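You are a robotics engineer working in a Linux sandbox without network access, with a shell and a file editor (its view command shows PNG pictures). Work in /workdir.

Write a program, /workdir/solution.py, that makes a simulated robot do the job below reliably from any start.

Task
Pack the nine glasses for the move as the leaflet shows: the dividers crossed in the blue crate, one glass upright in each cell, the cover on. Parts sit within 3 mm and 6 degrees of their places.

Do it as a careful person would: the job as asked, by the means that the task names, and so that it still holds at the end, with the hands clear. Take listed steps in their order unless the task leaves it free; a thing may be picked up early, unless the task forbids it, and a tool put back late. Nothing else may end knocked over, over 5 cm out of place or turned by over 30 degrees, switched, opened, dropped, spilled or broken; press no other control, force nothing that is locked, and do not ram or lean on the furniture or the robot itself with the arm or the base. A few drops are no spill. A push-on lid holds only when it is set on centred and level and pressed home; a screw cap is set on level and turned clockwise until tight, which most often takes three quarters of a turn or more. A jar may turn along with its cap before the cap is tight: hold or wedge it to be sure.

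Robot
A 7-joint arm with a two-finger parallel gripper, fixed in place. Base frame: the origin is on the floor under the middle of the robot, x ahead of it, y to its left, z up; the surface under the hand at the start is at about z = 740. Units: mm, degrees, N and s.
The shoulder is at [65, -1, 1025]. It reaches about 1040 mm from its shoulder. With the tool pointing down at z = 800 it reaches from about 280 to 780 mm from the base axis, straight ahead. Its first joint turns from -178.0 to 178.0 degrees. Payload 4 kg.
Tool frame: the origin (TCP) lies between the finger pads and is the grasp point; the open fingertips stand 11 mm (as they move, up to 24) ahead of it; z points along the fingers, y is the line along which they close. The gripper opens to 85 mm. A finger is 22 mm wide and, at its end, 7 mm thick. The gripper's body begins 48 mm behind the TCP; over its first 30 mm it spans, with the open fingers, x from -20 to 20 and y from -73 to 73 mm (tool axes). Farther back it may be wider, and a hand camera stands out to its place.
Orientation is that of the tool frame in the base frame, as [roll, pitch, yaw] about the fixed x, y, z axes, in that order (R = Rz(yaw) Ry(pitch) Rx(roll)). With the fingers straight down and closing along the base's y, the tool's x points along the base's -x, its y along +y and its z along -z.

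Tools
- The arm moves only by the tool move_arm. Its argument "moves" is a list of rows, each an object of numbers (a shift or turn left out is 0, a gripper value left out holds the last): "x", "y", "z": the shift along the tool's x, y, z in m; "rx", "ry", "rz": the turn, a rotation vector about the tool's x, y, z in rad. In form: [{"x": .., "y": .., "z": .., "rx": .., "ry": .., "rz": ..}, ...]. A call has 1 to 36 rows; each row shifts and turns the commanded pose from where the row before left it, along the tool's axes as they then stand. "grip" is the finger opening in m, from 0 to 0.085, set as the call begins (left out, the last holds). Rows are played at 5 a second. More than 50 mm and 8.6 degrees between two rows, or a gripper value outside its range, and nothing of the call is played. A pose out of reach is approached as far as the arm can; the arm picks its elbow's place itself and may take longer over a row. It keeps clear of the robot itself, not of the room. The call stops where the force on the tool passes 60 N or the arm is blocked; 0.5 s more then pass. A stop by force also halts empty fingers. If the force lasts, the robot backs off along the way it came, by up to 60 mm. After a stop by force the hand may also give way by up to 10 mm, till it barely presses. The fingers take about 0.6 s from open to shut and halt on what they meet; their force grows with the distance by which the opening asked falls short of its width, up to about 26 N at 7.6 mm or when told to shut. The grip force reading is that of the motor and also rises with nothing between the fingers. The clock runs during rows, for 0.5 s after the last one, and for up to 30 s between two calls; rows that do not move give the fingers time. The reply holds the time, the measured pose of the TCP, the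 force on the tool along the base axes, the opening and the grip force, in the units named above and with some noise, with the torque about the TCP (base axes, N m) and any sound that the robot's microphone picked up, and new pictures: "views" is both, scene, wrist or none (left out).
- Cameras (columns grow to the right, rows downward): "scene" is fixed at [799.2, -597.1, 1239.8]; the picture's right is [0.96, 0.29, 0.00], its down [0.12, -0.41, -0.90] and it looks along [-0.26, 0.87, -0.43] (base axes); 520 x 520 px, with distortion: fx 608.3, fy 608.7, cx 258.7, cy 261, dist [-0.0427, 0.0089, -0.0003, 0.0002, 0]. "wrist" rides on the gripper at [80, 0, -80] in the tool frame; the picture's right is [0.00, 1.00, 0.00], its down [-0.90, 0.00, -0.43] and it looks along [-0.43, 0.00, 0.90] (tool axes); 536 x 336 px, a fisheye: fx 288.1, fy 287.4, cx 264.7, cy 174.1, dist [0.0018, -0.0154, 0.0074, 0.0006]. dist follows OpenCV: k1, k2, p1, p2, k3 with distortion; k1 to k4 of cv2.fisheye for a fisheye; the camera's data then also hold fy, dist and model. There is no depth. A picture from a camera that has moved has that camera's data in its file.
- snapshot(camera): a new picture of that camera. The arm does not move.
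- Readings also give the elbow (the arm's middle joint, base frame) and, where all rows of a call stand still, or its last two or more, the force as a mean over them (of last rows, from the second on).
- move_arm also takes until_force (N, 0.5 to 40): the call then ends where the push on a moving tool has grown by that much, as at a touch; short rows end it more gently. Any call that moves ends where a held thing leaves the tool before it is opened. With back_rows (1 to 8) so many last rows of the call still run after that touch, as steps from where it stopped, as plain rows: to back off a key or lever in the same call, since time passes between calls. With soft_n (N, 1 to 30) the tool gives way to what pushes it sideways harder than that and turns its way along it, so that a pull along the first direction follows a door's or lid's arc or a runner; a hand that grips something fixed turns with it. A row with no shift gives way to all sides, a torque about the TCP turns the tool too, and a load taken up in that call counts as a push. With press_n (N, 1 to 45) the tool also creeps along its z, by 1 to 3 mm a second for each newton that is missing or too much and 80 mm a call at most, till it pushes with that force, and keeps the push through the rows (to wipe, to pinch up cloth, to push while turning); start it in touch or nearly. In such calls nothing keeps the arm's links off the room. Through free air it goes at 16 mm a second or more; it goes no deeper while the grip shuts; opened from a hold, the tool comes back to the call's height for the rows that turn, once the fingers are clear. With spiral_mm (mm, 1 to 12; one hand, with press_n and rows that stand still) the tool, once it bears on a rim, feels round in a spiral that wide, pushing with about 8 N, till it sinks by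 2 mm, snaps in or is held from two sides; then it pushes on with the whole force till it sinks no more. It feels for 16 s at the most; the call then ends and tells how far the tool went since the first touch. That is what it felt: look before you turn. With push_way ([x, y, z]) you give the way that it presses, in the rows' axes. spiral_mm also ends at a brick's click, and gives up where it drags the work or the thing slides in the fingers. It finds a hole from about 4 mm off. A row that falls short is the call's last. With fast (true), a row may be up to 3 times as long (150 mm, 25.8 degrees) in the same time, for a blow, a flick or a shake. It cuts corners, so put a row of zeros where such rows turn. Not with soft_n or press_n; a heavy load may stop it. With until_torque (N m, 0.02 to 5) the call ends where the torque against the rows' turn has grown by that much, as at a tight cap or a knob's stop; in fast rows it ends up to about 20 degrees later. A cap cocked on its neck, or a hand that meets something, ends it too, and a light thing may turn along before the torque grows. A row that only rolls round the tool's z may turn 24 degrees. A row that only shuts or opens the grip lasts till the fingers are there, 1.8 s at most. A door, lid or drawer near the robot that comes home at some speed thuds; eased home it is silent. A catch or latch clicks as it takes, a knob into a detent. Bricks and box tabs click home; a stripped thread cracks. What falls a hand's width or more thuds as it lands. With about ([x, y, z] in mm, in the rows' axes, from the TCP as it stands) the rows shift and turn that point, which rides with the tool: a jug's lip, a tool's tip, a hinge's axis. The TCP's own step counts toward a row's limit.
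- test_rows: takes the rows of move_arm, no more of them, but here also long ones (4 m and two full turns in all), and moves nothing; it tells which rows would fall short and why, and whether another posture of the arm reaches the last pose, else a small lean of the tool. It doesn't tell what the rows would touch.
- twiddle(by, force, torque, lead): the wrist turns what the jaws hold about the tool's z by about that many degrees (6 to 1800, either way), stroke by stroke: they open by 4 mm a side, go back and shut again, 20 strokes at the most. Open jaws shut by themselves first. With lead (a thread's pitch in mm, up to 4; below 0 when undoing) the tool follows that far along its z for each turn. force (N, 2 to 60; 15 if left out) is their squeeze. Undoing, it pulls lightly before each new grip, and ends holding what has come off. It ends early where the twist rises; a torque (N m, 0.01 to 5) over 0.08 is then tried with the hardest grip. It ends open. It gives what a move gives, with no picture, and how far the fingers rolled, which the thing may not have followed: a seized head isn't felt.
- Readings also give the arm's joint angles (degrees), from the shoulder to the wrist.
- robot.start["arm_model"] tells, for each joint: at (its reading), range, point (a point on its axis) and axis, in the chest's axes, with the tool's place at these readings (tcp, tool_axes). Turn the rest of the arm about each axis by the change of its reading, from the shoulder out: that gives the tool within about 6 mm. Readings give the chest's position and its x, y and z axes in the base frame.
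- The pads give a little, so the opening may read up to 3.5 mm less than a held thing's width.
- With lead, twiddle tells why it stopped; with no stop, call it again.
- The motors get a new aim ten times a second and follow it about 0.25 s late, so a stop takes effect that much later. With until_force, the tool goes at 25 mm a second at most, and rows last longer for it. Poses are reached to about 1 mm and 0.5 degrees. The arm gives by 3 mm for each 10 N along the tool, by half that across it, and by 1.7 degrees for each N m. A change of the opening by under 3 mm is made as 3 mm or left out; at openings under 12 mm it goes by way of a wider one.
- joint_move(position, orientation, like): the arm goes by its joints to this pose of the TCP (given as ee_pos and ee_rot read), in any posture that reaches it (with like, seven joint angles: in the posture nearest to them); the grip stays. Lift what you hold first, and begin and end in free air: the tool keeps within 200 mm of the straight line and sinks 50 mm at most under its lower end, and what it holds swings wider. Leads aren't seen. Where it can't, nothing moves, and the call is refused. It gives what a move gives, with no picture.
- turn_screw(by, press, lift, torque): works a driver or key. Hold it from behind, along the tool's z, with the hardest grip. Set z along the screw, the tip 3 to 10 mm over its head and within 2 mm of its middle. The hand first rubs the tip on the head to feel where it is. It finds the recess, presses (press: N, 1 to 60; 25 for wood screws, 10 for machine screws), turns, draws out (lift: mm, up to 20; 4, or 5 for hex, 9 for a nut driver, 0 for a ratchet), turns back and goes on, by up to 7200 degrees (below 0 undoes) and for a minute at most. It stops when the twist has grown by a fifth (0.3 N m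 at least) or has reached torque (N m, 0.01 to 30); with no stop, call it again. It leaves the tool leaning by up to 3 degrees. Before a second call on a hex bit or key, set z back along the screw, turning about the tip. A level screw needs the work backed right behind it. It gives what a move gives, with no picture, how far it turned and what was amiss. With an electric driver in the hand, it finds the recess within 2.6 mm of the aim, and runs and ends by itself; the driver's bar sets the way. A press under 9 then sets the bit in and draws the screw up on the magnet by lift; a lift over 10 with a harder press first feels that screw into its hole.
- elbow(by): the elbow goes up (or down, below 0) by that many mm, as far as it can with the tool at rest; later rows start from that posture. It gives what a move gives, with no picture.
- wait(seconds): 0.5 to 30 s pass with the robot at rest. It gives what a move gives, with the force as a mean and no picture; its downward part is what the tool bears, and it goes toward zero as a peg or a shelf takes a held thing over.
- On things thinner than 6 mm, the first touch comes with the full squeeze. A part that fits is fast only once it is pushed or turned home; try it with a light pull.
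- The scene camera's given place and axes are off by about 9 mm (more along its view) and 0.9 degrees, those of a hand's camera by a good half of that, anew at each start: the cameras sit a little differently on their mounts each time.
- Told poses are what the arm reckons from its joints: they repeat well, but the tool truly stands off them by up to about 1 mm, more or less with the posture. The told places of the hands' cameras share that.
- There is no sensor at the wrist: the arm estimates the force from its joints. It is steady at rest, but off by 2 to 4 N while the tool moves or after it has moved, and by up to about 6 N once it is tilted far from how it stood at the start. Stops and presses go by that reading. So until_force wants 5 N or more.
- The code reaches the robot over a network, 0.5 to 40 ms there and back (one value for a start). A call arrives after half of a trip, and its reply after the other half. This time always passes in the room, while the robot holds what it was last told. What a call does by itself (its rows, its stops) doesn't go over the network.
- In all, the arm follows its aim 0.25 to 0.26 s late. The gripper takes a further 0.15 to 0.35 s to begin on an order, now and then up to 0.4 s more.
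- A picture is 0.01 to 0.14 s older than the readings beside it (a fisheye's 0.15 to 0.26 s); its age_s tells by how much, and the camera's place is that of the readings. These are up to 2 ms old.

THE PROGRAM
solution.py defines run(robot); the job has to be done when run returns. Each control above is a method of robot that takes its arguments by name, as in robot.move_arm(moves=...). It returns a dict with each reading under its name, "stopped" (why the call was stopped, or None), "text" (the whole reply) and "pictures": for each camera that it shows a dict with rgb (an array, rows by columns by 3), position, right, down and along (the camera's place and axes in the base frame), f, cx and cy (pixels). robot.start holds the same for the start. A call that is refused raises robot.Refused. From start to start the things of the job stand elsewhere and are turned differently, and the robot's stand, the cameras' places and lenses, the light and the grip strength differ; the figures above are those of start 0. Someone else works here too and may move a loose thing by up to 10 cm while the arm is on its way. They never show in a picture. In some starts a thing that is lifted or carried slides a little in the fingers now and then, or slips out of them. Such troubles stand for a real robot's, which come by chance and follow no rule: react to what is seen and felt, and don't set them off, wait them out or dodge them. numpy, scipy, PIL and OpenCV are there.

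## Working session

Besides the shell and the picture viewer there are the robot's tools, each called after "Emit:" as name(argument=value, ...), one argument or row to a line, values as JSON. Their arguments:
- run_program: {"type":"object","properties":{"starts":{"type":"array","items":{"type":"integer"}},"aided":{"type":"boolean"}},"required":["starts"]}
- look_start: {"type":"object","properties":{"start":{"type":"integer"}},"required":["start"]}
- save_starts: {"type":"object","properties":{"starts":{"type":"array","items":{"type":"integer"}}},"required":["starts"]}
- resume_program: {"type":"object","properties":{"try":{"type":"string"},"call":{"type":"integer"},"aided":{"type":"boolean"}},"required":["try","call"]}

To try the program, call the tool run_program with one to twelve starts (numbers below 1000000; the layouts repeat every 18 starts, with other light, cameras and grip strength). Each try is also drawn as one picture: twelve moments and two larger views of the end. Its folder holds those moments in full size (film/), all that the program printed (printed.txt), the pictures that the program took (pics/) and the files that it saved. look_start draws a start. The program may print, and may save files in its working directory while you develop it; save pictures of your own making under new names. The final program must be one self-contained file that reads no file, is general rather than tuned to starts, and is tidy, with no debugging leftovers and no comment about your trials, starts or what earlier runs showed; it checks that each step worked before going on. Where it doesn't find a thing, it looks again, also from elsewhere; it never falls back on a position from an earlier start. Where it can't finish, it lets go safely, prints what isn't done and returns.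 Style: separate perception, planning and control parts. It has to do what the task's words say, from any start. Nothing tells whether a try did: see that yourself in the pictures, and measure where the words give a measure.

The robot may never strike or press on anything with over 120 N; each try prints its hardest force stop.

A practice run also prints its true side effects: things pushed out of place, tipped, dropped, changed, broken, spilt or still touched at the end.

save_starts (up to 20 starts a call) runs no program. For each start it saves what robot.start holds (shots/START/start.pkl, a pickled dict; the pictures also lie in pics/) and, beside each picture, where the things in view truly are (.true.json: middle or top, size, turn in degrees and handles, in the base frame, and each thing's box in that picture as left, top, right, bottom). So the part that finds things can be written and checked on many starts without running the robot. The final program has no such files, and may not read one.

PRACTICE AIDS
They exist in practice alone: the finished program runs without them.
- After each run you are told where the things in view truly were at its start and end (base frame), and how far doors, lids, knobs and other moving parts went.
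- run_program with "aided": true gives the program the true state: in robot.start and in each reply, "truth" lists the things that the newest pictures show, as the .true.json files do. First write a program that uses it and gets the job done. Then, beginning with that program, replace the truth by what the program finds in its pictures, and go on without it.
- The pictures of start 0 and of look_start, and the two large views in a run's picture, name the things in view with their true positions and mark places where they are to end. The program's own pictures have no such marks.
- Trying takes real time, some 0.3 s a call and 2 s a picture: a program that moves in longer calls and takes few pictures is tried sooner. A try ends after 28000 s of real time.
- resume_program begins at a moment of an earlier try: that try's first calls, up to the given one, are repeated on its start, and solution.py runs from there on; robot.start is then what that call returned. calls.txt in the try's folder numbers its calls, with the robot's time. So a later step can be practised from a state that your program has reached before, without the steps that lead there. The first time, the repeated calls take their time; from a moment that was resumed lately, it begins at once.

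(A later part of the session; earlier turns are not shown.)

Emit:
run_program(
  starts=[110,111,112,113,114,115,116,117],
  aided=false,
)

```text
start 110: the program ran to its end; ended at 842 s after 520 calls; force stops 0; side effects: none; picture: runs/057_start110/film.png
truly, at the start (base frame, mm): card divider middle [610.0, 104.0, 777.0], turned 45.0 degrees; card divider middle [632.0, 82.0, 777.0], turned 45.0 degrees; card divider middle [654.0, 60.0, 777.0], turned 45.0 degrees; card divider middle [676.0, 38.0, 777.0], turned 45.0 degrees; juice glass middle [191.0, 361.0, 791.0], turned -45.0 degrees; juice glass middle [243.0, 405.0, 791.0], turned -32.0 degrees; juice glass middle [254.0, 613.0, 764.0], turned -137.0 degrees; juice glass middle [248.0, 288.0, 791.0], turned 132.0 degrees; juice glass middle [310.0, 361.0, 791.0], turned -45.0 degrees; juice glass middle [369.0, 420.0, 791.0], turned -45.0 degrees; juice glass middle [217.0, 574.0, 764.0], turned 37.0 degrees; juice glass middle [122.0, 491.0, 764.0], turned 40.0 degrees; juice glass middle [428.0, 361.0, 791.0], turned -45.0 degrees; crate cover middle [718.0, -117.0, 794.0], turned -147.0 degrees; glass crate middle [509.0, 205.0, 779.0], turned -45.0 degrees; black work board middle [534.0, 180.0, 754.0], turned -45.0 degrees
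truly, at the end (base frame, mm): crate cover middle [508.0, 204.0, 828.0], turned -135.0 degrees; glass crate middle [509.0, 205.0, 779.0], turned -45.0 degrees; black work board middle [534.0, 180.0, 754.0], turned -45.0 degrees; leaflet middle [737.0, 463.0, 873.0], turned -50.0 degrees
glass 7: the glass has moved
The crate is packed.

start 111: the program ran to its end; ended at 588 s after 375 calls; force stops 0; side effects: none; picture: runs/057_start111/film.png
truly, at the start (base frame, mm): card divider middle [646.0, 69.0, 777.0], turned 45.0 degrees; card divider middle [667.0, 47.0, 777.0], turned 45.0 degrees; card divider middle [689.0, 25.0, 777.0], turned 45.0 degrees; card divider middle [711.0, 3.0, 777.0], turned 45.0 degrees; juice glass middle [238.0, 323.0, 791.0], turned -152.0 degrees; juice glass middle [282.0, 407.0, 791.0], turned -135.0 degrees; juice glass middle [345.0, 444.0, 791.0], turned -45.0 degrees; juice glass middle [286.0, 266.0, 791.0], turned -45.0 degrees; juice glass middle [345.0, 325.0, 791.0], turned -45.0 degrees; juice glass middle [404.0, 385.0, 791.0], turned -45.0 degrees; juice glass middle [489.0, 18.0, 791.0], turned 60.0 degrees; juice glass middle [396.0, 250.0, 791.0], turned 143.0 degrees; juice glass middle [464.0, 325.0, 791.0], turned -45.0 degrees; crate cover middle [811.0, -135.0, 794.0], turned -176.0 degrees; glass crate middle [544.0, 170.0, 779.0], turned -45.0 degrees; black work board middle [569.0, 145.0, 754.0], turned -45.0 degrees
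truly, at the end (base frame, mm): crate cover middle [544.0, 169.0, 828.0], turned -135.0 degrees; glass crate middle [544.0, 170.0, 779.0], turned -45.0 degrees; black work board middle [569.0, 145.0, 754.0], turned -45.0 degrees; leaflet middle [753.0, 441.0, 873.0], turned -45.0 degrees
glass 5: the glass has moved
The crate is packed.

start 112: the program ran to its end; ended at 659 s after 418 calls; force stops 0; side effects: none; picture: runs/057_start112/film.png
truly, at the start (base frame, mm): card divider middle [540.0, 175.0, 777.0], turned 45.0 degrees; card divider middle [561.0, 153.0, 777.0], turned 45.0 degrees; card divider middle [583.0, 131.0, 777.0], turned 45.0 degrees; card divider middle [605.0, 109.0, 777.0], turned 45.0 degrees; juice glass middle [95.0, 480.0, 791.0], turned -55.0 degrees; juice glass middle [216.0, 513.0, 791.0], turned -31.0 degrees; juice glass middle [181.0, 678.0, 764.0], turned 41.0 degrees; juice glass middle [180.0, 372.0, 791.0], turned -45.0 degrees; juice glass middle [239.0, 431.0, 791.0], turned -45.0 degrees; juice glass middle [298.0, 491.0, 791.0], turned -45.0 degrees; juice glass middle [231.0, 287.0, 791.0], turned -102.0 degrees; juice glass middle [274.0, 220.0, 791.0], turned -133.0 degrees; juice glass middle [358.0, 431.0, 791.0], turned -45.0 degrees; crate cover middle [745.0, 20.0, 794.0], turned 54.0 degrees; glass crate middle [438.0, 276.0, 779.0], turned -45.0 degrees; black work board middle [463.0, 251.0, 754.0], turned -45.0 degrees
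truly, at the end (base frame, mm): crate cover middle [439.0, 277.0, 828.0], turned 45.0 degrees; glass crate middle [438.0, 276.0, 779.0], turned -45.0 degrees; black work board middle [463.0, 251.0, 754.0], turned -45.0 degrees; leaflet middle [666.0, 532.0, 873.0], turned -45.0 degrees
The crate is packed.

start 113: the program ran to its end; ended at 583 s after 373 calls; force stops 0; side effects: none; picture: runs/057_start113/film.png
truly, at the start (base frame, mm): card divider middle [504.0, 210.0, 777.0], turned 45.0 degrees; card divider middle [526.0, 188.0, 777.0], turned 45.0 degrees; card divider middle [548.0, 166.0, 777.0], turned 45.0 degrees; card divider middle [570.0, 144.0, 777.0], turned 45.0 degrees; juice glass middle [62.0, 464.0, 791.0], turned 146.0 degrees; juice glass middle [122.0, 548.0, 791.0], turned -128.0 degrees; juice glass middle [204.0, 586.0, 791.0], turned -45.0 degrees; juice glass middle [134.0, 382.0, 791.0], turned -55.0 degrees; juice glass middle [195.0, 448.0, 791.0], turned -81.0 degrees; juice glass middle [263.0, 526.0, 791.0], turned -45.0 degrees; juice glass middle [215.0, 262.0, 791.0], turned 92.0 degrees; juice glass middle [281.0, 199.0, 791.0], turned -134.0 degrees; juice glass middle [322.0, 467.0, 791.0], turned -45.0 degrees; crate cover middle [684.0, 36.0, 794.0], turned 73.0 degrees; glass crate middle [403.0, 311.0, 779.0], turned -45.0 degrees; black work board middle [428.0, 286.0, 754.0], turned -45.0 degrees
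truly, at the end (base frame, mm): crate cover middle [403.0, 312.0, 828.0], turned 135.0 degrees; glass crate middle [403.0, 311.0, 779.0], turned -45.0 degrees; black work board middle [428.0, 286.0, 754.0], turned -45.0 degrees; leaflet middle [605.0, 586.0, 873.0], turned -44.0 degrees
The crate is packed.

start 114: the program ran to its end; ended at 744 s after 484 calls; force stops 0; side effects: none; picture: runs/057_start114/film.png
truly, at the start (base frame, mm): card divider middle [610.0, 175.0, 777.0], turned 45.0 degrees; card divider middle [632.0, 153.0, 777.0], turned 45.0 degrees; card divider middle [654.0, 131.0, 777.0], turned 45.0 degrees; card divider middle [676.0, 109.0, 777.0], turned 45.0 degrees; juice glass middle [158.0, 474.0, 791.0], turned 165.0 degrees; juice glass middle [250.0, 491.0, 791.0], turned -45.0 degrees; juice glass middle [310.0, 550.0, 791.0], turned -45.0 degrees; juice glass middle [209.0, 397.0, 791.0], turned 170.0 degrees; juice glass middle [310.0, 431.0, 791.0], turned -45.0 degrees; juice glass middle [369.0, 491.0, 791.0], turned -45.0 degrees; juice glass middle [355.0, 347.0, 791.0], turned -100.0 degrees; juice glass middle [191.0, 629.0, 764.0], turned -141.0 degrees; juice glass middle [428.0, 431.0, 791.0], turned -45.0 degrees; crate cover middle [764.0, -48.0, 794.0], turned 80.0 degrees; glass crate middle [509.0, 276.0, 779.0], turned -45.0 degrees
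truly, at the end (base frame, mm): crate cover middle [509.0, 277.0, 828.0], turned 135.0 degrees; glass crate middle [510.0, 277.0, 779.0], turned -45.0 degrees; black work board middle [534.0, 251.0, 754.0], turned -45.0 degrees; leaflet middle [763.0, 461.0, 873.0], turned -48.0 degrees
glass 1: the part slipped out of the fingers
glass 9: the part slipped out of the fingers
The crate is packed.

start 115: the program ran to its end; ended at 659 s after 413 calls; force stops 0; side effects: none; picture: runs/057_start115/film.png
truly, at the start (base frame, mm): card divider middle [575.0, 210.0, 777.0], turned 45.0 degrees; card divider middle [597.0, 188.0, 777.0], turned 45.0 degrees; card divider middle [619.0, 166.0, 777.0], turned 45.0 degrees; card divider middle [641.0, 144.0, 777.0], turned 45.0 degrees; juice glass middle [167.0, 452.0, 791.0], turned -126.0 degrees; juice glass middle [122.0, 514.0, 791.0], turned 62.0 degrees; juice glass middle [276.0, 663.0, 791.0], turned -57.0 degrees; juice glass middle [242.0, 386.0, 791.0], turned -35.0 degrees; juice glass middle [274.0, 467.0, 791.0], turned -45.0 degrees; juice glass middle [334.0, 526.0, 791.0], turned -45.0 degrees; juice glass middle [386.0, 188.0, 791.0], turned -60.0 degrees; juice glass middle [108.0, 618.0, 764.0], turned -136.0 degrees; juice glass middle [328.0, 407.0, 791.0], turned -146.0 degrees; crate cover middle [745.0, 7.0, 794.0], turned -49.0 degrees
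truly, at the end (base frame, mm): crate cover middle [473.0, 312.0, 828.0], turned -45.0 degrees; glass crate middle [474.0, 311.0, 779.0], turned -45.0 degrees; black work board middle [498.0, 286.0, 754.0], turned -45.0 degrees; leaflet middle [719.0, 489.0, 873.0], turned -45.0 degrees
The crate is packed.

start 116: the program ran to its end; ended at 694 s after 438 calls; force stops 0; side effects: none; picture: runs/057_start116/film.png
truly, at the start (base frame, mm): card divider middle [610.0, 104.0, 777.0], turned 45.0 degrees; card divider middle [632.0, 82.0, 777.0], turned 45.0 degrees; card divider middle [654.0, 60.0, 777.0], turned 45.0 degrees; card divider middle [676.0, 38.0, 777.0], turned 45.0 degrees; juice glass middle [127.0, 371.0, 791.0], turned 126.0 degrees; juice glass middle [250.0, 420.0, 791.0], turned -45.0 degrees; juice glass middle [315.0, 563.0, 791.0], turned 35.0 degrees; juice glass middle [239.0, 283.0, 791.0], turned -117.0 degrees; juice glass middle [317.0, 372.0, 791.0], turned 56.0 degrees; juice glass middle [369.0, 420.0, 791.0], turned -45.0 degrees; juice glass middle [192.0, 564.0, 764.0], turned 45.0 degrees; juice glass middle [391.0, 301.0, 791.0], turned 43.0 degrees; juice glass middle [436.0, 42.0, 791.0], turned 3.0 degrees; crate cover middle [762.0, -145.0, 794.0], turned -9.0 degrees; glass crate middle [509.0, 205.0, 779.0], turned -45.0 degrees; black work board middle [534.0, 180.0, 754.0], turned -45.0 degrees
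truly, at the end (base frame, mm): crate cover middle [510.0, 205.0, 828.0], turned 45.0 degrees; glass crate middle [509.0, 205.0, 779.0], turned -45.0 degrees; black work board middle [534.0, 180.0, 754.0], turned -45.0 degrees; leaflet middle [760.0, 406.0, 873.0], turned -42.0 degrees
The crate is packed.

start 117: the program ran to its end; ended at 643 s after 403 calls; force stops 0; side effects: none; picture: runs/057_start117/film.png
truly, at the start (base frame, mm): card divider middle [646.0, 69.0, 777.0], turned 45.0 degrees; card divider middle [668.0, 47.0, 777.0], turned 45.0 degrees; card divider middle [689.0, 25.0, 777.0], turned 45.0 degrees; card divider middle [711.0, 3.0, 777.0], turned 45.0 degrees; juice glass middle [223.0, 296.0, 791.0], turned 74.0 degrees; juice glass middle [286.0, 385.0, 791.0], turned -45.0 degrees; juice glass middle [345.0, 444.0, 791.0], turned -45.0 degrees; juice glass middle [299.0, 233.0, 791.0], turned 95.0 degrees; juice glass middle [380.0, 304.0, 791.0], turned 156.0 degrees; juice glass middle [404.0, 385.0, 791.0], turned -45.0 degrees; juice glass middle [128.0, 433.0, 764.0], turned 12.0 degrees; juice glass middle [361.0, 131.0, 791.0], turned -70.0 degrees; juice glass middle [609.0, 303.0, 791.0], turned 139.0 degrees; crate cover middle [836.0, -82.0, 794.0], turned 123.0 degrees; glass crate middle [544.0, 170.0, 779.0], turned -45.0 degrees; black work board middle [569.0, 145.0, 754.0], turned -45.0 degrees
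truly, at the end (base frame, mm): crate cover middle [545.0, 168.0, 828.0], turned 135.0 degrees; glass crate middle [545.0, 170.0, 779.0], turned -45.0 degrees; black work board middle [569.0, 145.0, 754.0], turned -45.0 degrees; leaflet middle [807.0, 371.0, 873.0], turned -37.0 degrees
The crate is packed.
```

```bash
cd /workdir; for s in 110 111 112 113 114 115 116 117; do echo $s $(tail -1 runs/057_start$s/calls.txt); done; cp dev/probe2_full.py solution.py
```

```text
110 520 842.3 s snapshot
111 375 587.7 s snapshot
112 418 658.7 s snapshot
113 373 582.7 s snapshot
114 484 744.0 s snapshot
115 413 659.4 s snapshot
116 438 694.3 s snapshot
117 403 642.8 s snapshot
```

Emit:
resume_program(
  try="057_start110",
  call=520,
  aided=true,
)

```text
start 110: the program ran to its end; ended at 875 s after 20 calls; force stops 0; side effects: glass cover is still touched; picture: runs/058_start110/film.png
truly, at the start (base frame, mm): card divider middle [610.0, 104.0, 777.0], turned 45.0 degrees; card divider middle [632.0, 82.0, 777.0], turned 45.0 degrees; card divider middle [654.0, 60.0, 777.0], turned 45.0 degrees; card divider middle [676.0, 38.0, 777.0], turned 45.0 degrees; juice glass middle [191.0, 361.0, 791.0], turned -45.0 degrees; juice glass middle [243.0, 405.0, 791.0], turned -32.0 degrees; juice glass middle [254.0, 613.0, 764.0], turned -137.0 degrees; juice glass middle [248.0, 288.0, 791.0], turned 132.0 degrees; juice glass middle [310.0, 361.0, 791.0], turned -45.0 degrees; juice glass middle [369.0, 420.0, 791.0], turned -45.0 degrees; juice glass middle [217.0, 574.0, 764.0], turned 37.0 degrees; juice glass middle [122.0, 491.0, 764.0], turned 40.0 degrees; juice glass middle [428.0, 361.0, 791.0], turned -45.0 degrees;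 crate cover middle [718.0, -117.0, 794.0], turned -147.0 degrees; glass crate middle [509.0, 205.0, 779.0], turned -45.0 degrees; black work board middle [534.0, 180.0, 754.0], turned -45.0 degrees
truly, at the end (base frame, mm): card divider middle [530.0, 227.0, 782.0], turned -45.0 degrees; card divider middle [488.0, 184.0, 782.0], turned -45.0 degrees; card divider middle [531.0, 185.0, 782.0], turned 45.0 degrees; juice glass middle [551.0, 163.0, 796.0], turned -113.0 degrees; juice glass middle [509.0, 204.0, 796.0], turned -100.0 degrees; juice glass middle [467.0, 162.0, 796.0], turned -51.0 degrees; juice glass middle [468.0, 246.0, 796.0], turned 74.0 degrees; juice glass middle [552.0, 247.0, 796.0], turned -98.0 degrees; juice glass middle [593.0, 205.0, 796.0], turned -97.0 degrees; juice glass middle [424.0, 205.0, 796.0], turned -131.0 degrees; juice glass middle [510.0, 122.0, 796.0], turned 96.0 degrees; juice glass middle [509.0, 289.0, 796.0], turned -90.0 degrees; crate cover middle [296.0, 356.0, 1026.0], turned -135.0 degrees; glass crate middle [509.0, 205.0, 779.0], turned -45.0 degrees; black work board middle [534.0, 180.0, 754.0], turned -45.0 degrees
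cover 1.4 yaw 0.0 tilt 0
glasses 9 [0.1, 1.1, 0.1, 1.3, 1.0, 0.1, 1.1, 1.1, 1.3] tilt 0
dividers 4 [1.1, 0.2, 1.4, 0.2] [(0.0, 0), (0.0, 0), (0.0, 180), (0.0, 180)]
```

Emit:
resume_program(
  try="057_start111",
  call=375,
  aided=true,
)

```text
start 111: the program ran to its end; ended at 621 s after 20 calls; force stops 0; side effects: glass cover is still touched; picture: runs/059_start111/film.png
truly, at the start (base frame, mm): card divider middle [646.0, 69.0, 777.0], turned 45.0 degrees; card divider middle [667.0, 47.0, 777.0], turned 45.0 degrees; card divider middle [689.0, 25.0, 777.0], turned 45.0 degrees; card divider middle [711.0, 3.0, 777.0], turned 45.0 degrees; juice glass middle [238.0, 323.0, 791.0], turned -152.0 degrees; juice glass middle [282.0, 407.0, 791.0], turned -135.0 degrees; juice glass middle [345.0, 444.0, 791.0], turned -45.0 degrees; juice glass middle [286.0, 266.0, 791.0], turned -45.0 degrees; juice glass middle [345.0, 325.0, 791.0], turned -45.0 degrees; juice glass middle [404.0, 385.0, 791.0], turned -45.0 degrees; juice glass middle [489.0, 18.0, 791.0], turned 60.0 degrees; juice glass middle [396.0, 250.0, 791.0], turned 143.0 degrees; juice glass middle [464.0, 325.0, 791.0], turned -45.0 degrees; crate cover middle [811.0, -135.0, 794.0], turned -176.0 degrees; glass crate middle [544.0, 170.0, 779.0], turned -45.0 degrees; black work board middle [569.0, 145.0, 754.0], turned -45.0 degrees
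truly, at the end (base frame, mm): card divider middle [565.0, 191.0, 782.0], turned -45.0 degrees; card divider middle [523.0, 148.0, 782.0], turned -45.0 degrees; card divider middle [565.0, 148.0, 782.0], turned 45.0 degrees; card divider middle [523.0, 191.0, 782.0], turned 45.0 degrees; juice glass middle [504.0, 128.0, 796.0], turned 148.0 degrees; juice glass middle [546.0, 86.0, 796.0], turned 165.0 degrees; juice glass middle [460.0, 169.0, 796.0], turned -105.0 degrees; juice glass middle [586.0, 128.0, 796.0], turned -120.0 degrees; juice glass middle [502.0, 212.0, 796.0], turned -97.0 degrees; juice glass middle [545.0, 169.0, 796.0], turned -93.0 degrees; juice glass middle [546.0, 253.0, 796.0], turned 59.0 degrees; juice glass middle [587.0, 211.0, 796.0], turned 105.0 degrees; juice glass middle [628.0, 170.0, 796.0], turned -82.0 degrees; crate cover middle [346.0, 339.0, 1029.0], turned -135.0 degrees; glass crate middle [544.0, 170.0, 779.0], turned -45.0 degrees; black work board middle [569.0, 145.0, 754.0], turned -45.0 degrees
cover 1.0 yaw 0.0 tilt 0
glasses 9 [2.2, 1.4, 0.1, 0.1, 1.4, 0.1, 1.0, 1.9, 2.0] tilt 0
dividers 4 [0.2, 1.1, 1.1, 0.2] [(0.0, 0), (0.0, 0), (0.0, 180), (0.0, 180)]
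```

Emit:
resume_program(
  try="057_start112",
  call=418,
  aided=true,
)

```text
start 112: the program ran to its end; ended at 692 s after 20 calls; force stops 0; side effects: glass cover is still touched; picture: runs/060_start112/film.png
truly, at the start (base frame, mm): card divider middle [540.0, 175.0, 777.0], turned 45.0 degrees; card divider middle [561.0, 153.0, 777.0], turned 45.0 degrees; card divider middle [583.0, 131.0, 777.0], turned 45.0 degrees; card divider middle [605.0, 109.0, 777.0], turned 45.0 degrees; juice glass middle [95.0, 480.0, 791.0], turned -55.0 degrees; juice glass middle [216.0, 513.0, 791.0], turned -31.0 degrees; juice glass middle [181.0, 678.0, 764.0], turned 41.0 degrees; juice glass middle [180.0, 372.0, 791.0], turned -45.0 degrees; juice glass middle [239.0, 431.0, 791.0], turned -45.0 degrees; juice glass middle [298.0, 491.0, 791.0], turned -45.0 degrees; juice glass middle [231.0, 287.0, 791.0], turned -102.0 degrees; juice glass middle [274.0, 220.0, 791.0], turned -133.0 degrees; juice glass middle [358.0, 431.0, 791.0], turned -45.0 degrees; crate cover middle [745.0, 20.0, 794.0], turned 54.0 degrees; glass crate middle [438.0, 276.0, 779.0], turned -45.0 degrees; black work board middle [463.0, 251.0, 754.0], turned -45.0 degrees
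truly, at the end (base frame, mm): card divider middle [459.0, 297.0, 782.0], turned -45.0 degrees; card divider middle [417.0, 255.0, 782.0], turned -45.0 degrees; card divider middle [459.0, 255.0, 782.0], turned 45.0 degrees; juice glass middle [396.0, 235.0, 796.0], turned -137.0 degrees; juice glass middle [356.0, 276.0, 796.0], turned -105.0 degrees; juice glass middle [439.0, 193.0, 796.0], turned 81.0 degrees; juice glass middle [481.0, 234.0, 796.0], turned -120.0 degrees; juice glass middle [397.0, 318.0, 796.0], turned -112.0 degrees; juice glass middle [439.0, 277.0, 796.0], turned -112.0 degrees; juice glass middle [522.0, 277.0, 796.0], turned -163.0 degrees; juice glass middle [438.0, 361.0, 796.0], turned -178.0 degrees; juice glass middle [481.0, 318.0, 796.0], turned -98.0 degrees; crate cover middle [199.0, 381.0, 1028.0], turned 45.0 degrees; glass crate middle [438.0, 276.0, 779.0], turned -45.0 degrees; black work board middle [463.0, 251.0, 754.0], turned -45.0 degrees
cover 1.4 yaw 0.0 tilt 0
glasses 9 [1.1, 1.1, 1.0, 0.9, 1.4, 1.1, 1.9, 0.9, 1.3] tilt 0
dividers 4 [0.2, 0.2, 0.2, 0.9] [(0.0, 0), (0.0, 0), (0.0, 180), (0.0, 180)]
```

Emit:
resume_program(
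  try="057_start113",
  call=373,
  aided=true,
)

```text
start 113: the program ran to its end; ended at 615 s after 20 calls; force stops 0; side effects: glass cover is still touched; picture: runs/061_start113/film.png
truly, at the start (base frame, mm): card divider middle [504.0, 210.0, 777.0], turned 45.0 degrees; card divider middle [526.0, 188.0, 777.0], turned 45.0 degrees; card divider middle [548.0, 166.0, 777.0], turned 45.0 degrees; card divider middle [570.0, 144.0, 777.0], turned 45.0 degrees; juice glass middle [62.0, 464.0, 791.0], turned 146.0 degrees; juice glass middle [122.0, 548.0, 791.0], turned -128.0 degrees; juice glass middle [204.0, 586.0, 791.0], turned -45.0 degrees; juice glass middle [134.0, 382.0, 791.0], turned -55.0 degrees; juice glass middle [195.0, 448.0, 791.0], turned -81.0 degrees; juice glass middle [263.0, 526.0, 791.0], turned -45.0 degrees; juice glass middle [215.0, 262.0, 791.0], turned 92.0 degrees; juice glass middle [281.0, 199.0, 791.0], turned -134.0 degrees; juice glass middle [322.0, 467.0, 791.0], turned -45.0 degrees; crate cover middle [684.0, 36.0, 794.0], turned 73.0 degrees; glass crate middle [403.0, 311.0, 779.0], turned -45.0 degrees; black work board middle [428.0, 286.0, 754.0], turned -45.0 degrees
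truly, at the end (base frame, mm): card divider middle [424.0, 333.0, 782.0], turned -45.0 degrees; card divider middle [382.0, 290.0, 782.0], turned -45.0 degrees; card divider middle [425.0, 290.0, 782.0], turned 45.0 degrees; card divider middle [382.0, 332.0, 782.0], turned -135.0 degrees; juice glass middle [404.0, 228.0, 796.0], turned 56.0 degrees; juice glass middle [362.0, 269.0, 796.0], turned 150.0 degrees; juice glass middle [318.0, 312.0, 796.0], turned -30.0 degrees; juice glass middle [445.0, 270.0, 796.0], turned -138.0 degrees; juice glass middle [360.0, 353.0, 796.0], turned -66.0 degrees; juice glass middle [403.0, 312.0, 796.0], turned -113.0 degrees; juice glass middle [487.0, 312.0, 796.0], turned 32.0 degrees; juice glass middle [403.0, 396.0, 796.0], turned -89.0 degrees; juice glass middle [446.0, 354.0, 796.0], turned -105.0 degrees; crate cover middle [156.0, 392.0, 1028.0], turned 135.0 degrees; glass crate middle [403.0, 311.0, 779.0], turned -45.0 degrees; black work board middle [428.0, 286.0, 754.0], turned -45.0 degrees
cover 1.0 yaw 0.0 tilt 0
glasses 9 [1.1, 1.5, 1.0, 1.1, 1.0, 0.9, 1.5, 0.9, 1.3] tilt 0
dividers 4 [1.1, 0.2, 1.1, 0.2] [(0.0, 0), (0.0, 0), (0.0, 180), (0.0, 180)]
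```

Emit:
resume_program(
  try="057_start114",
  call=484,
  aided=true,
)

```text
start 114: the program ran to its end; ended at 777 s after 20 calls; force stops 0; side effects: glass cover is still touched; picture: runs/062_start114/film.png
truly, at the start (base frame, mm): card divider middle [610.0, 175.0, 777.0], turned 45.0 degrees; card divider middle [632.0, 153.0, 777.0], turned 45.0 degrees; card divider middle [654.0, 131.0, 777.0], turned 45.0 degrees; card divider middle [676.0, 109.0, 777.0], turned 45.0 degrees; juice glass middle [158.0, 474.0, 791.0], turned 165.0 degrees; juice glass middle [250.0, 491.0, 791.0], turned -45.0 degrees; juice glass middle [310.0, 550.0, 791.0], turned -45.0 degrees; juice glass middle [209.0, 397.0, 791.0], turned 170.0 degrees; juice glass middle [310.0, 431.0, 791.0], turned -45.0 degrees; juice glass middle [369.0, 491.0, 791.0], turned -45.0 degrees; juice glass middle [355.0, 347.0, 791.0], turned -100.0 degrees; juice glass middle [191.0, 629.0, 764.0], turned -141.0 degrees; juice glass middle [428.0, 431.0, 791.0], turned -45.0 degrees; crate cover middle [764.0, -48.0, 794.0], turned 80.0 degrees; glass crate middle [509.0, 276.0, 779.0], turned -45.0 degrees
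truly, at the end (base frame, mm): card divider middle [530.0, 298.0, 782.0], turned -45.0 degrees; card divider middle [488.0, 255.0, 782.0], turned -45.0 degrees; card divider middle [530.0, 256.0, 782.0], turned 45.0 degrees; juice glass middle [466.0, 234.0, 796.0], turned 90.0 degrees; juice glass middle [552.0, 235.0, 796.0], turned -113.0 degrees; juice glass middle [426.0, 276.0, 796.0], turned -112.0 degrees; juice glass middle [509.0, 278.0, 796.0], turned 103.0 degrees; juice glass middle [593.0, 278.0, 796.0], turned -105.0 degrees; juice glass middle [467.0, 319.0, 796.0], turned -105.0 degrees; juice glass middle [510.0, 359.0, 796.0], turned -161.0 degrees; juice glass middle [510.0, 192.0, 796.0], turned -107.0 degrees; juice glass middle [553.0, 319.0, 796.0], turned -98.0 degrees; crate cover middle [280.0, 403.0, 1029.0], turned 135.0 degrees; glass crate middle [510.0, 277.0, 779.0], turned -45.0 degrees; black work board middle [534.0, 251.0, 754.0], turned -45.0 degrees
cover 1.0 yaw 0.0 tilt 0
glasses 9 [1.9, 1.1, 1.3, 1.1, 1.4, 0.1, 1.0, 2.3, 1.1] tilt 0
dividers 4 [0.9, 1.6, 0.9, 1.4] [(0.0, 0), (0.0, 0), (0.0, 180), (0.0, 180)]
```

Emit:
resume_program(
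  try="057_start115",
  call=413,
  aided=true,
)

```text
start 115: the program ran to its end; ended at 693 s after 20 calls; force stops 0; side effects: glass cover is still touched; picture: runs/063_start115/film.png
truly, at the start (base frame, mm): card divider middle [575.0, 210.0, 777.0], turned 45.0 degrees; card divider middle [597.0, 188.0, 777.0], turned 45.0 degrees; card divider middle [619.0, 166.0, 777.0], turned 45.0 degrees; card divider middle [641.0, 144.0, 777.0], turned 45.0 degrees; juice glass middle [167.0, 452.0, 791.0], turned -126.0 degrees; juice glass middle [122.0, 514.0, 791.0], turned 62.0 degrees; juice glass middle [276.0, 663.0, 791.0], turned -57.0 degrees; juice glass middle [242.0, 386.0, 791.0], turned -35.0 degrees; juice glass middle [274.0, 467.0, 791.0], turned -45.0 degrees; juice glass middle [334.0, 526.0, 791.0], turned -45.0 degrees; juice glass middle [386.0, 188.0, 791.0], turned -60.0 degrees; juice glass middle [108.0, 618.0, 764.0], turned -136.0 degrees; juice glass middle [328.0, 407.0, 791.0], turned -146.0 degrees; crate cover middle [745.0, 7.0, 794.0], turned -49.0 degrees
truly, at the end (base frame, mm): card divider middle [494.0, 333.0, 782.0], turned -45.0 degrees; card divider middle [452.0, 291.0, 782.0], turned -45.0 degrees; card divider middle [494.0, 291.0, 782.0], turned 45.0 degrees; card divider middle [452.0, 333.0, 782.0], turned 45.0 degrees; juice glass middle [515.0, 269.0, 796.0], turned 159.0 degrees; juice glass middle [431.0, 268.0, 796.0], turned -21.0 degrees; juice glass middle [389.0, 312.0, 796.0], turned -132.0 degrees; juice glass middle [558.0, 312.0, 796.0], turned -103.0 degrees; juice glass middle [432.0, 354.0, 796.0], turned -112.0 degrees; juice glass middle [473.0,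 313.0, 796.0], turned -105.0 degrees; juice glass middle [474.0, 396.0, 796.0], turned -91.0 degrees; juice glass middle [474.0, 228.0, 796.0], turned -102.0 degrees; juice glass middle [517.0, 354.0, 796.0], turned 154.0 degrees; crate cover middle [233.0, 415.0, 1030.0], turned -45.0 degrees; glass crate middle [474.0, 311.0, 779.0], turned -45.0 degrees; black work board middle [498.0, 286.0, 754.0], turned -45.0 degrees
cover 1.4 yaw 0.0 tilt 0
glasses 9 [1.1, 1.5, 1.0, 1.1, 2.2, 0.9, 1.5, 1.5, 0.9] tilt 0
dividers 4 [1.4, 1.4, 1.2, 1.6] [(0.0, 0), (0.0, 0), (0.0, 180), (0.0, 180)]
```

Emit:
resume_program(
  try="057_start116",
  call=438,
  aided=true,
)

```text
start 116: the program ran to its end; ended at 727 s after 20 calls; force stops 0; side effects: glass cover is still touched; picture: runs/064_start116/film.png
truly, at the start (base frame, mm): card divider middle [610.0, 104.0, 777.0], turned 45.0 degrees; card divider middle [632.0, 82.0, 777.0], turned 45.0 degrees; card divider middle [654.0, 60.0, 777.0], turned 45.0 degrees; card divider middle [676.0, 38.0, 777.0], turned 45.0 degrees; juice glass middle [127.0, 371.0, 791.0], turned 126.0 degrees; juice glass middle [250.0, 420.0, 791.0], turned -45.0 degrees; juice glass middle [315.0, 563.0, 791.0], turned 35.0 degrees; juice glass middle [239.0, 283.0, 791.0], turned -117.0 degrees; juice glass middle [317.0, 372.0, 791.0], turned 56.0 degrees; juice glass middle [369.0, 420.0, 791.0], turned -45.0 degrees; juice glass middle [192.0, 564.0, 764.0], turned 45.0 degrees; juice glass middle [391.0, 301.0, 791.0], turned 43.0 degrees; juice glass middle [436.0, 42.0, 791.0], turned 3.0 degrees; crate cover middle [762.0, -145.0, 794.0], turned -9.0 degrees; glass crate middle [509.0, 205.0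, 779.0], turned -45.0 degrees; black work board middle [534.0, 180.0, 754.0], turned -45.0 degrees
truly, at the end (base frame, mm): card divider middle [530.0, 227.0, 782.0], turned -45.0 degrees; card divider middle [488.0, 184.0, 782.0], turned -45.0 degrees; card divider middle [530.0, 184.0, 782.0], turned 45.0 degrees; card divider middle [488.0, 227.0, 782.0], turned 45.0 degrees; juice glass middle [468.0, 164.0, 796.0], turned 44.0 degrees; juice glass middle [551.0, 163.0, 796.0], turned -112.0 degrees; juice glass middle [424.0, 205.0, 796.0], turned -33.0 degrees; juice glass middle [509.0, 205.0, 796.0], turned -177.0 degrees; juice glass middle [594.0, 205.0, 796.0], turned 4.0 degrees; juice glass middle [467.0, 248.0, 796.0], turned -98.0 degrees; juice glass middle [509.0, 120.0, 796.0], turned 128.0 degrees; juice glass middle [510.0, 289.0, 796.0], turned -1.0 degrees; juice glass middle [552.0, 248.0, 796.0], turned -5.0 degrees; crate cover middle [298.0, 356.0, 1028.0], turned 45.0 degrees; glass crate middle [509.0, 205.0, 779.0], turned -45.0 degrees; black work board middle [534.0, 180.0, 754.0], turned -45.0 degrees
cover 1.0 yaw 0.0 tilt 0
glasses 9 [1.0, 1.5, 1.1, 1.1, 0.0, 0.1, 1.1, 1.3, 1.1] tilt 0
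dividers 4 [1.1, 0.2, 0.2, 1.1] [(0.0, 0), (0.0, 0), (0.0, 180), (0.0, 180)]
```

Emit:
resume_program(
  try="057_start117",
  call=403,
  aided=true,
)

```text
start 117: the program ran to its end; ended at 676 s after 20 calls; force stops 0; side effects: glass cover is still touched; picture: runs/065_start117/film.png
truly, at the start (base frame, mm): card divider middle [646.0, 69.0, 777.0], turned 45.0 degrees; card divider middle [668.0, 47.0, 777.0], turned 45.0 degrees; card divider middle [689.0, 25.0, 777.0], turned 45.0 degrees; card divider middle [711.0, 3.0, 777.0], turned 45.0 degrees; juice glass middle [223.0, 296.0, 791.0], turned 74.0 degrees; juice glass middle [286.0, 385.0, 791.0], turned -45.0 degrees; juice glass middle [345.0, 444.0, 791.0], turned -45.0 degrees; juice glass middle [299.0, 233.0, 791.0], turned 95.0 degrees; juice glass middle [380.0, 304.0, 791.0], turned 156.0 degrees; juice glass middle [404.0, 385.0, 791.0], turned -45.0 degrees; juice glass middle [128.0, 433.0, 764.0], turned 12.0 degrees; juice glass middle [361.0, 131.0, 791.0], turned -70.0 degrees; juice glass middle [609.0, 303.0, 791.0], turned 139.0 degrees; crate cover middle [836.0, -82.0, 794.0], turned 123.0 degrees; glass crate middle [544.0, 170.0, 779.0], turned -45.0 degrees; black work board middle [569.0, 145.0, 754.0], turned -45.0 degrees
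truly, at the end (base frame, mm): card divider middle [566.0, 191.0, 782.0], turned -45.0 degrees; card divider middle [524.0, 149.0, 782.0], turned -45.0 degrees; card divider middle [565.0, 149.0, 782.0], turned 45.0 degrees; card divider middle [524.0, 190.0, 782.0], turned 45.0 degrees; juice glass middle [503.0, 128.0, 796.0], turned 14.0 degrees; juice glass middle [588.0, 128.0, 796.0], turned -105.0 degrees; juice glass middle [460.0, 169.0, 796.0], turned -104.0 degrees; juice glass middle [502.0, 211.0, 796.0], turned 50.0 degrees; juice glass middle [629.0, 171.0, 796.0], turned 111.0 degrees; juice glass middle [543.0, 170.0, 796.0], turned -90.0 degrees; juice glass middle [546.0, 86.0, 796.0], turned 90.0 degrees; juice glass middle [586.0, 211.0, 796.0], turned -92.0 degrees; juice glass middle [546.0, 254.0, 796.0], turned 108.0 degrees; crate cover middle [349.0, 337.0, 1028.0], turned 135.0 degrees; glass crate middle [545.0, 170.0, 779.0], turned -45.0 degrees; black work board middle [569.0, 145.0, 754.0], turned -45.0 degrees
cover 2.0 yaw 0.0 tilt 0
glasses 9 [1.0, 1.3, 1.0, 1.4, 2.0, 1.1, 1.5, 0.1, 1.0] tilt 0
dividers 4 [0.2, 0.2, 0.9, 0.9] [(0.0, 0), (0.0, 0), (0.0, 180), (0.0, 180)]
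```

```bash
cd /workdir; cp dev/final_043.py solution.py; cmp runs/057_start110/solution.py solution.py && echo restored
```

```text
restored
```

```bash
cd /workdir; cmp dev/final_043.py solution.py && cmp runs/057_start117/solution.py solution.py && python -m py_compile solution.py && echo final-in-place; for d in runs/043_start10? runs/057_start11?; do echo "$d: $(tr '\n' '|' < $d/printed.txt)"; done; grep -nE "truth|open\(.*['\"][rw]|pickle|imwrite" solution.py | head
```

```text
final-in-place
runs/043_start100: The crate is packed.|
runs/043_start101: The crate is packed.|
runs/043_start102: divider 4: the part slipped out of the fingers|glass 8: the part slipped out of the fingers|glass 9: the glass is not between the fingers|The crate is packed.|
runs/043_start103: The crate is packed.|
runs/043_start104: The crate is packed.|
runs/043_start105: The crate is packed.|
runs/043_start106: The crate is packed.|
runs/043_start107: The crate is packed.|
runs/043_start108: The crate is packed.|
runs/043_start109: glass 9: the part slipped out of the fingers|The crate is packed.|
runs/057_start110: glass 7: the glass has moved|The crate is packed.|
runs/057_start111: glass 5: the glass has moved|The crate is packed.|
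runs/057_start112: The crate is packed.|
runs/057_start113: The crate is packed.|
runs/057_start114: glass 1: the part slipped out of the fingers|glass 9: the part slipped out of the fingers|The crate is packed.|
runs/057_start115: The crate is packed.|
runs/057_start116: The crate is packed.|
runs/057_start117: The crate is packed.|
```

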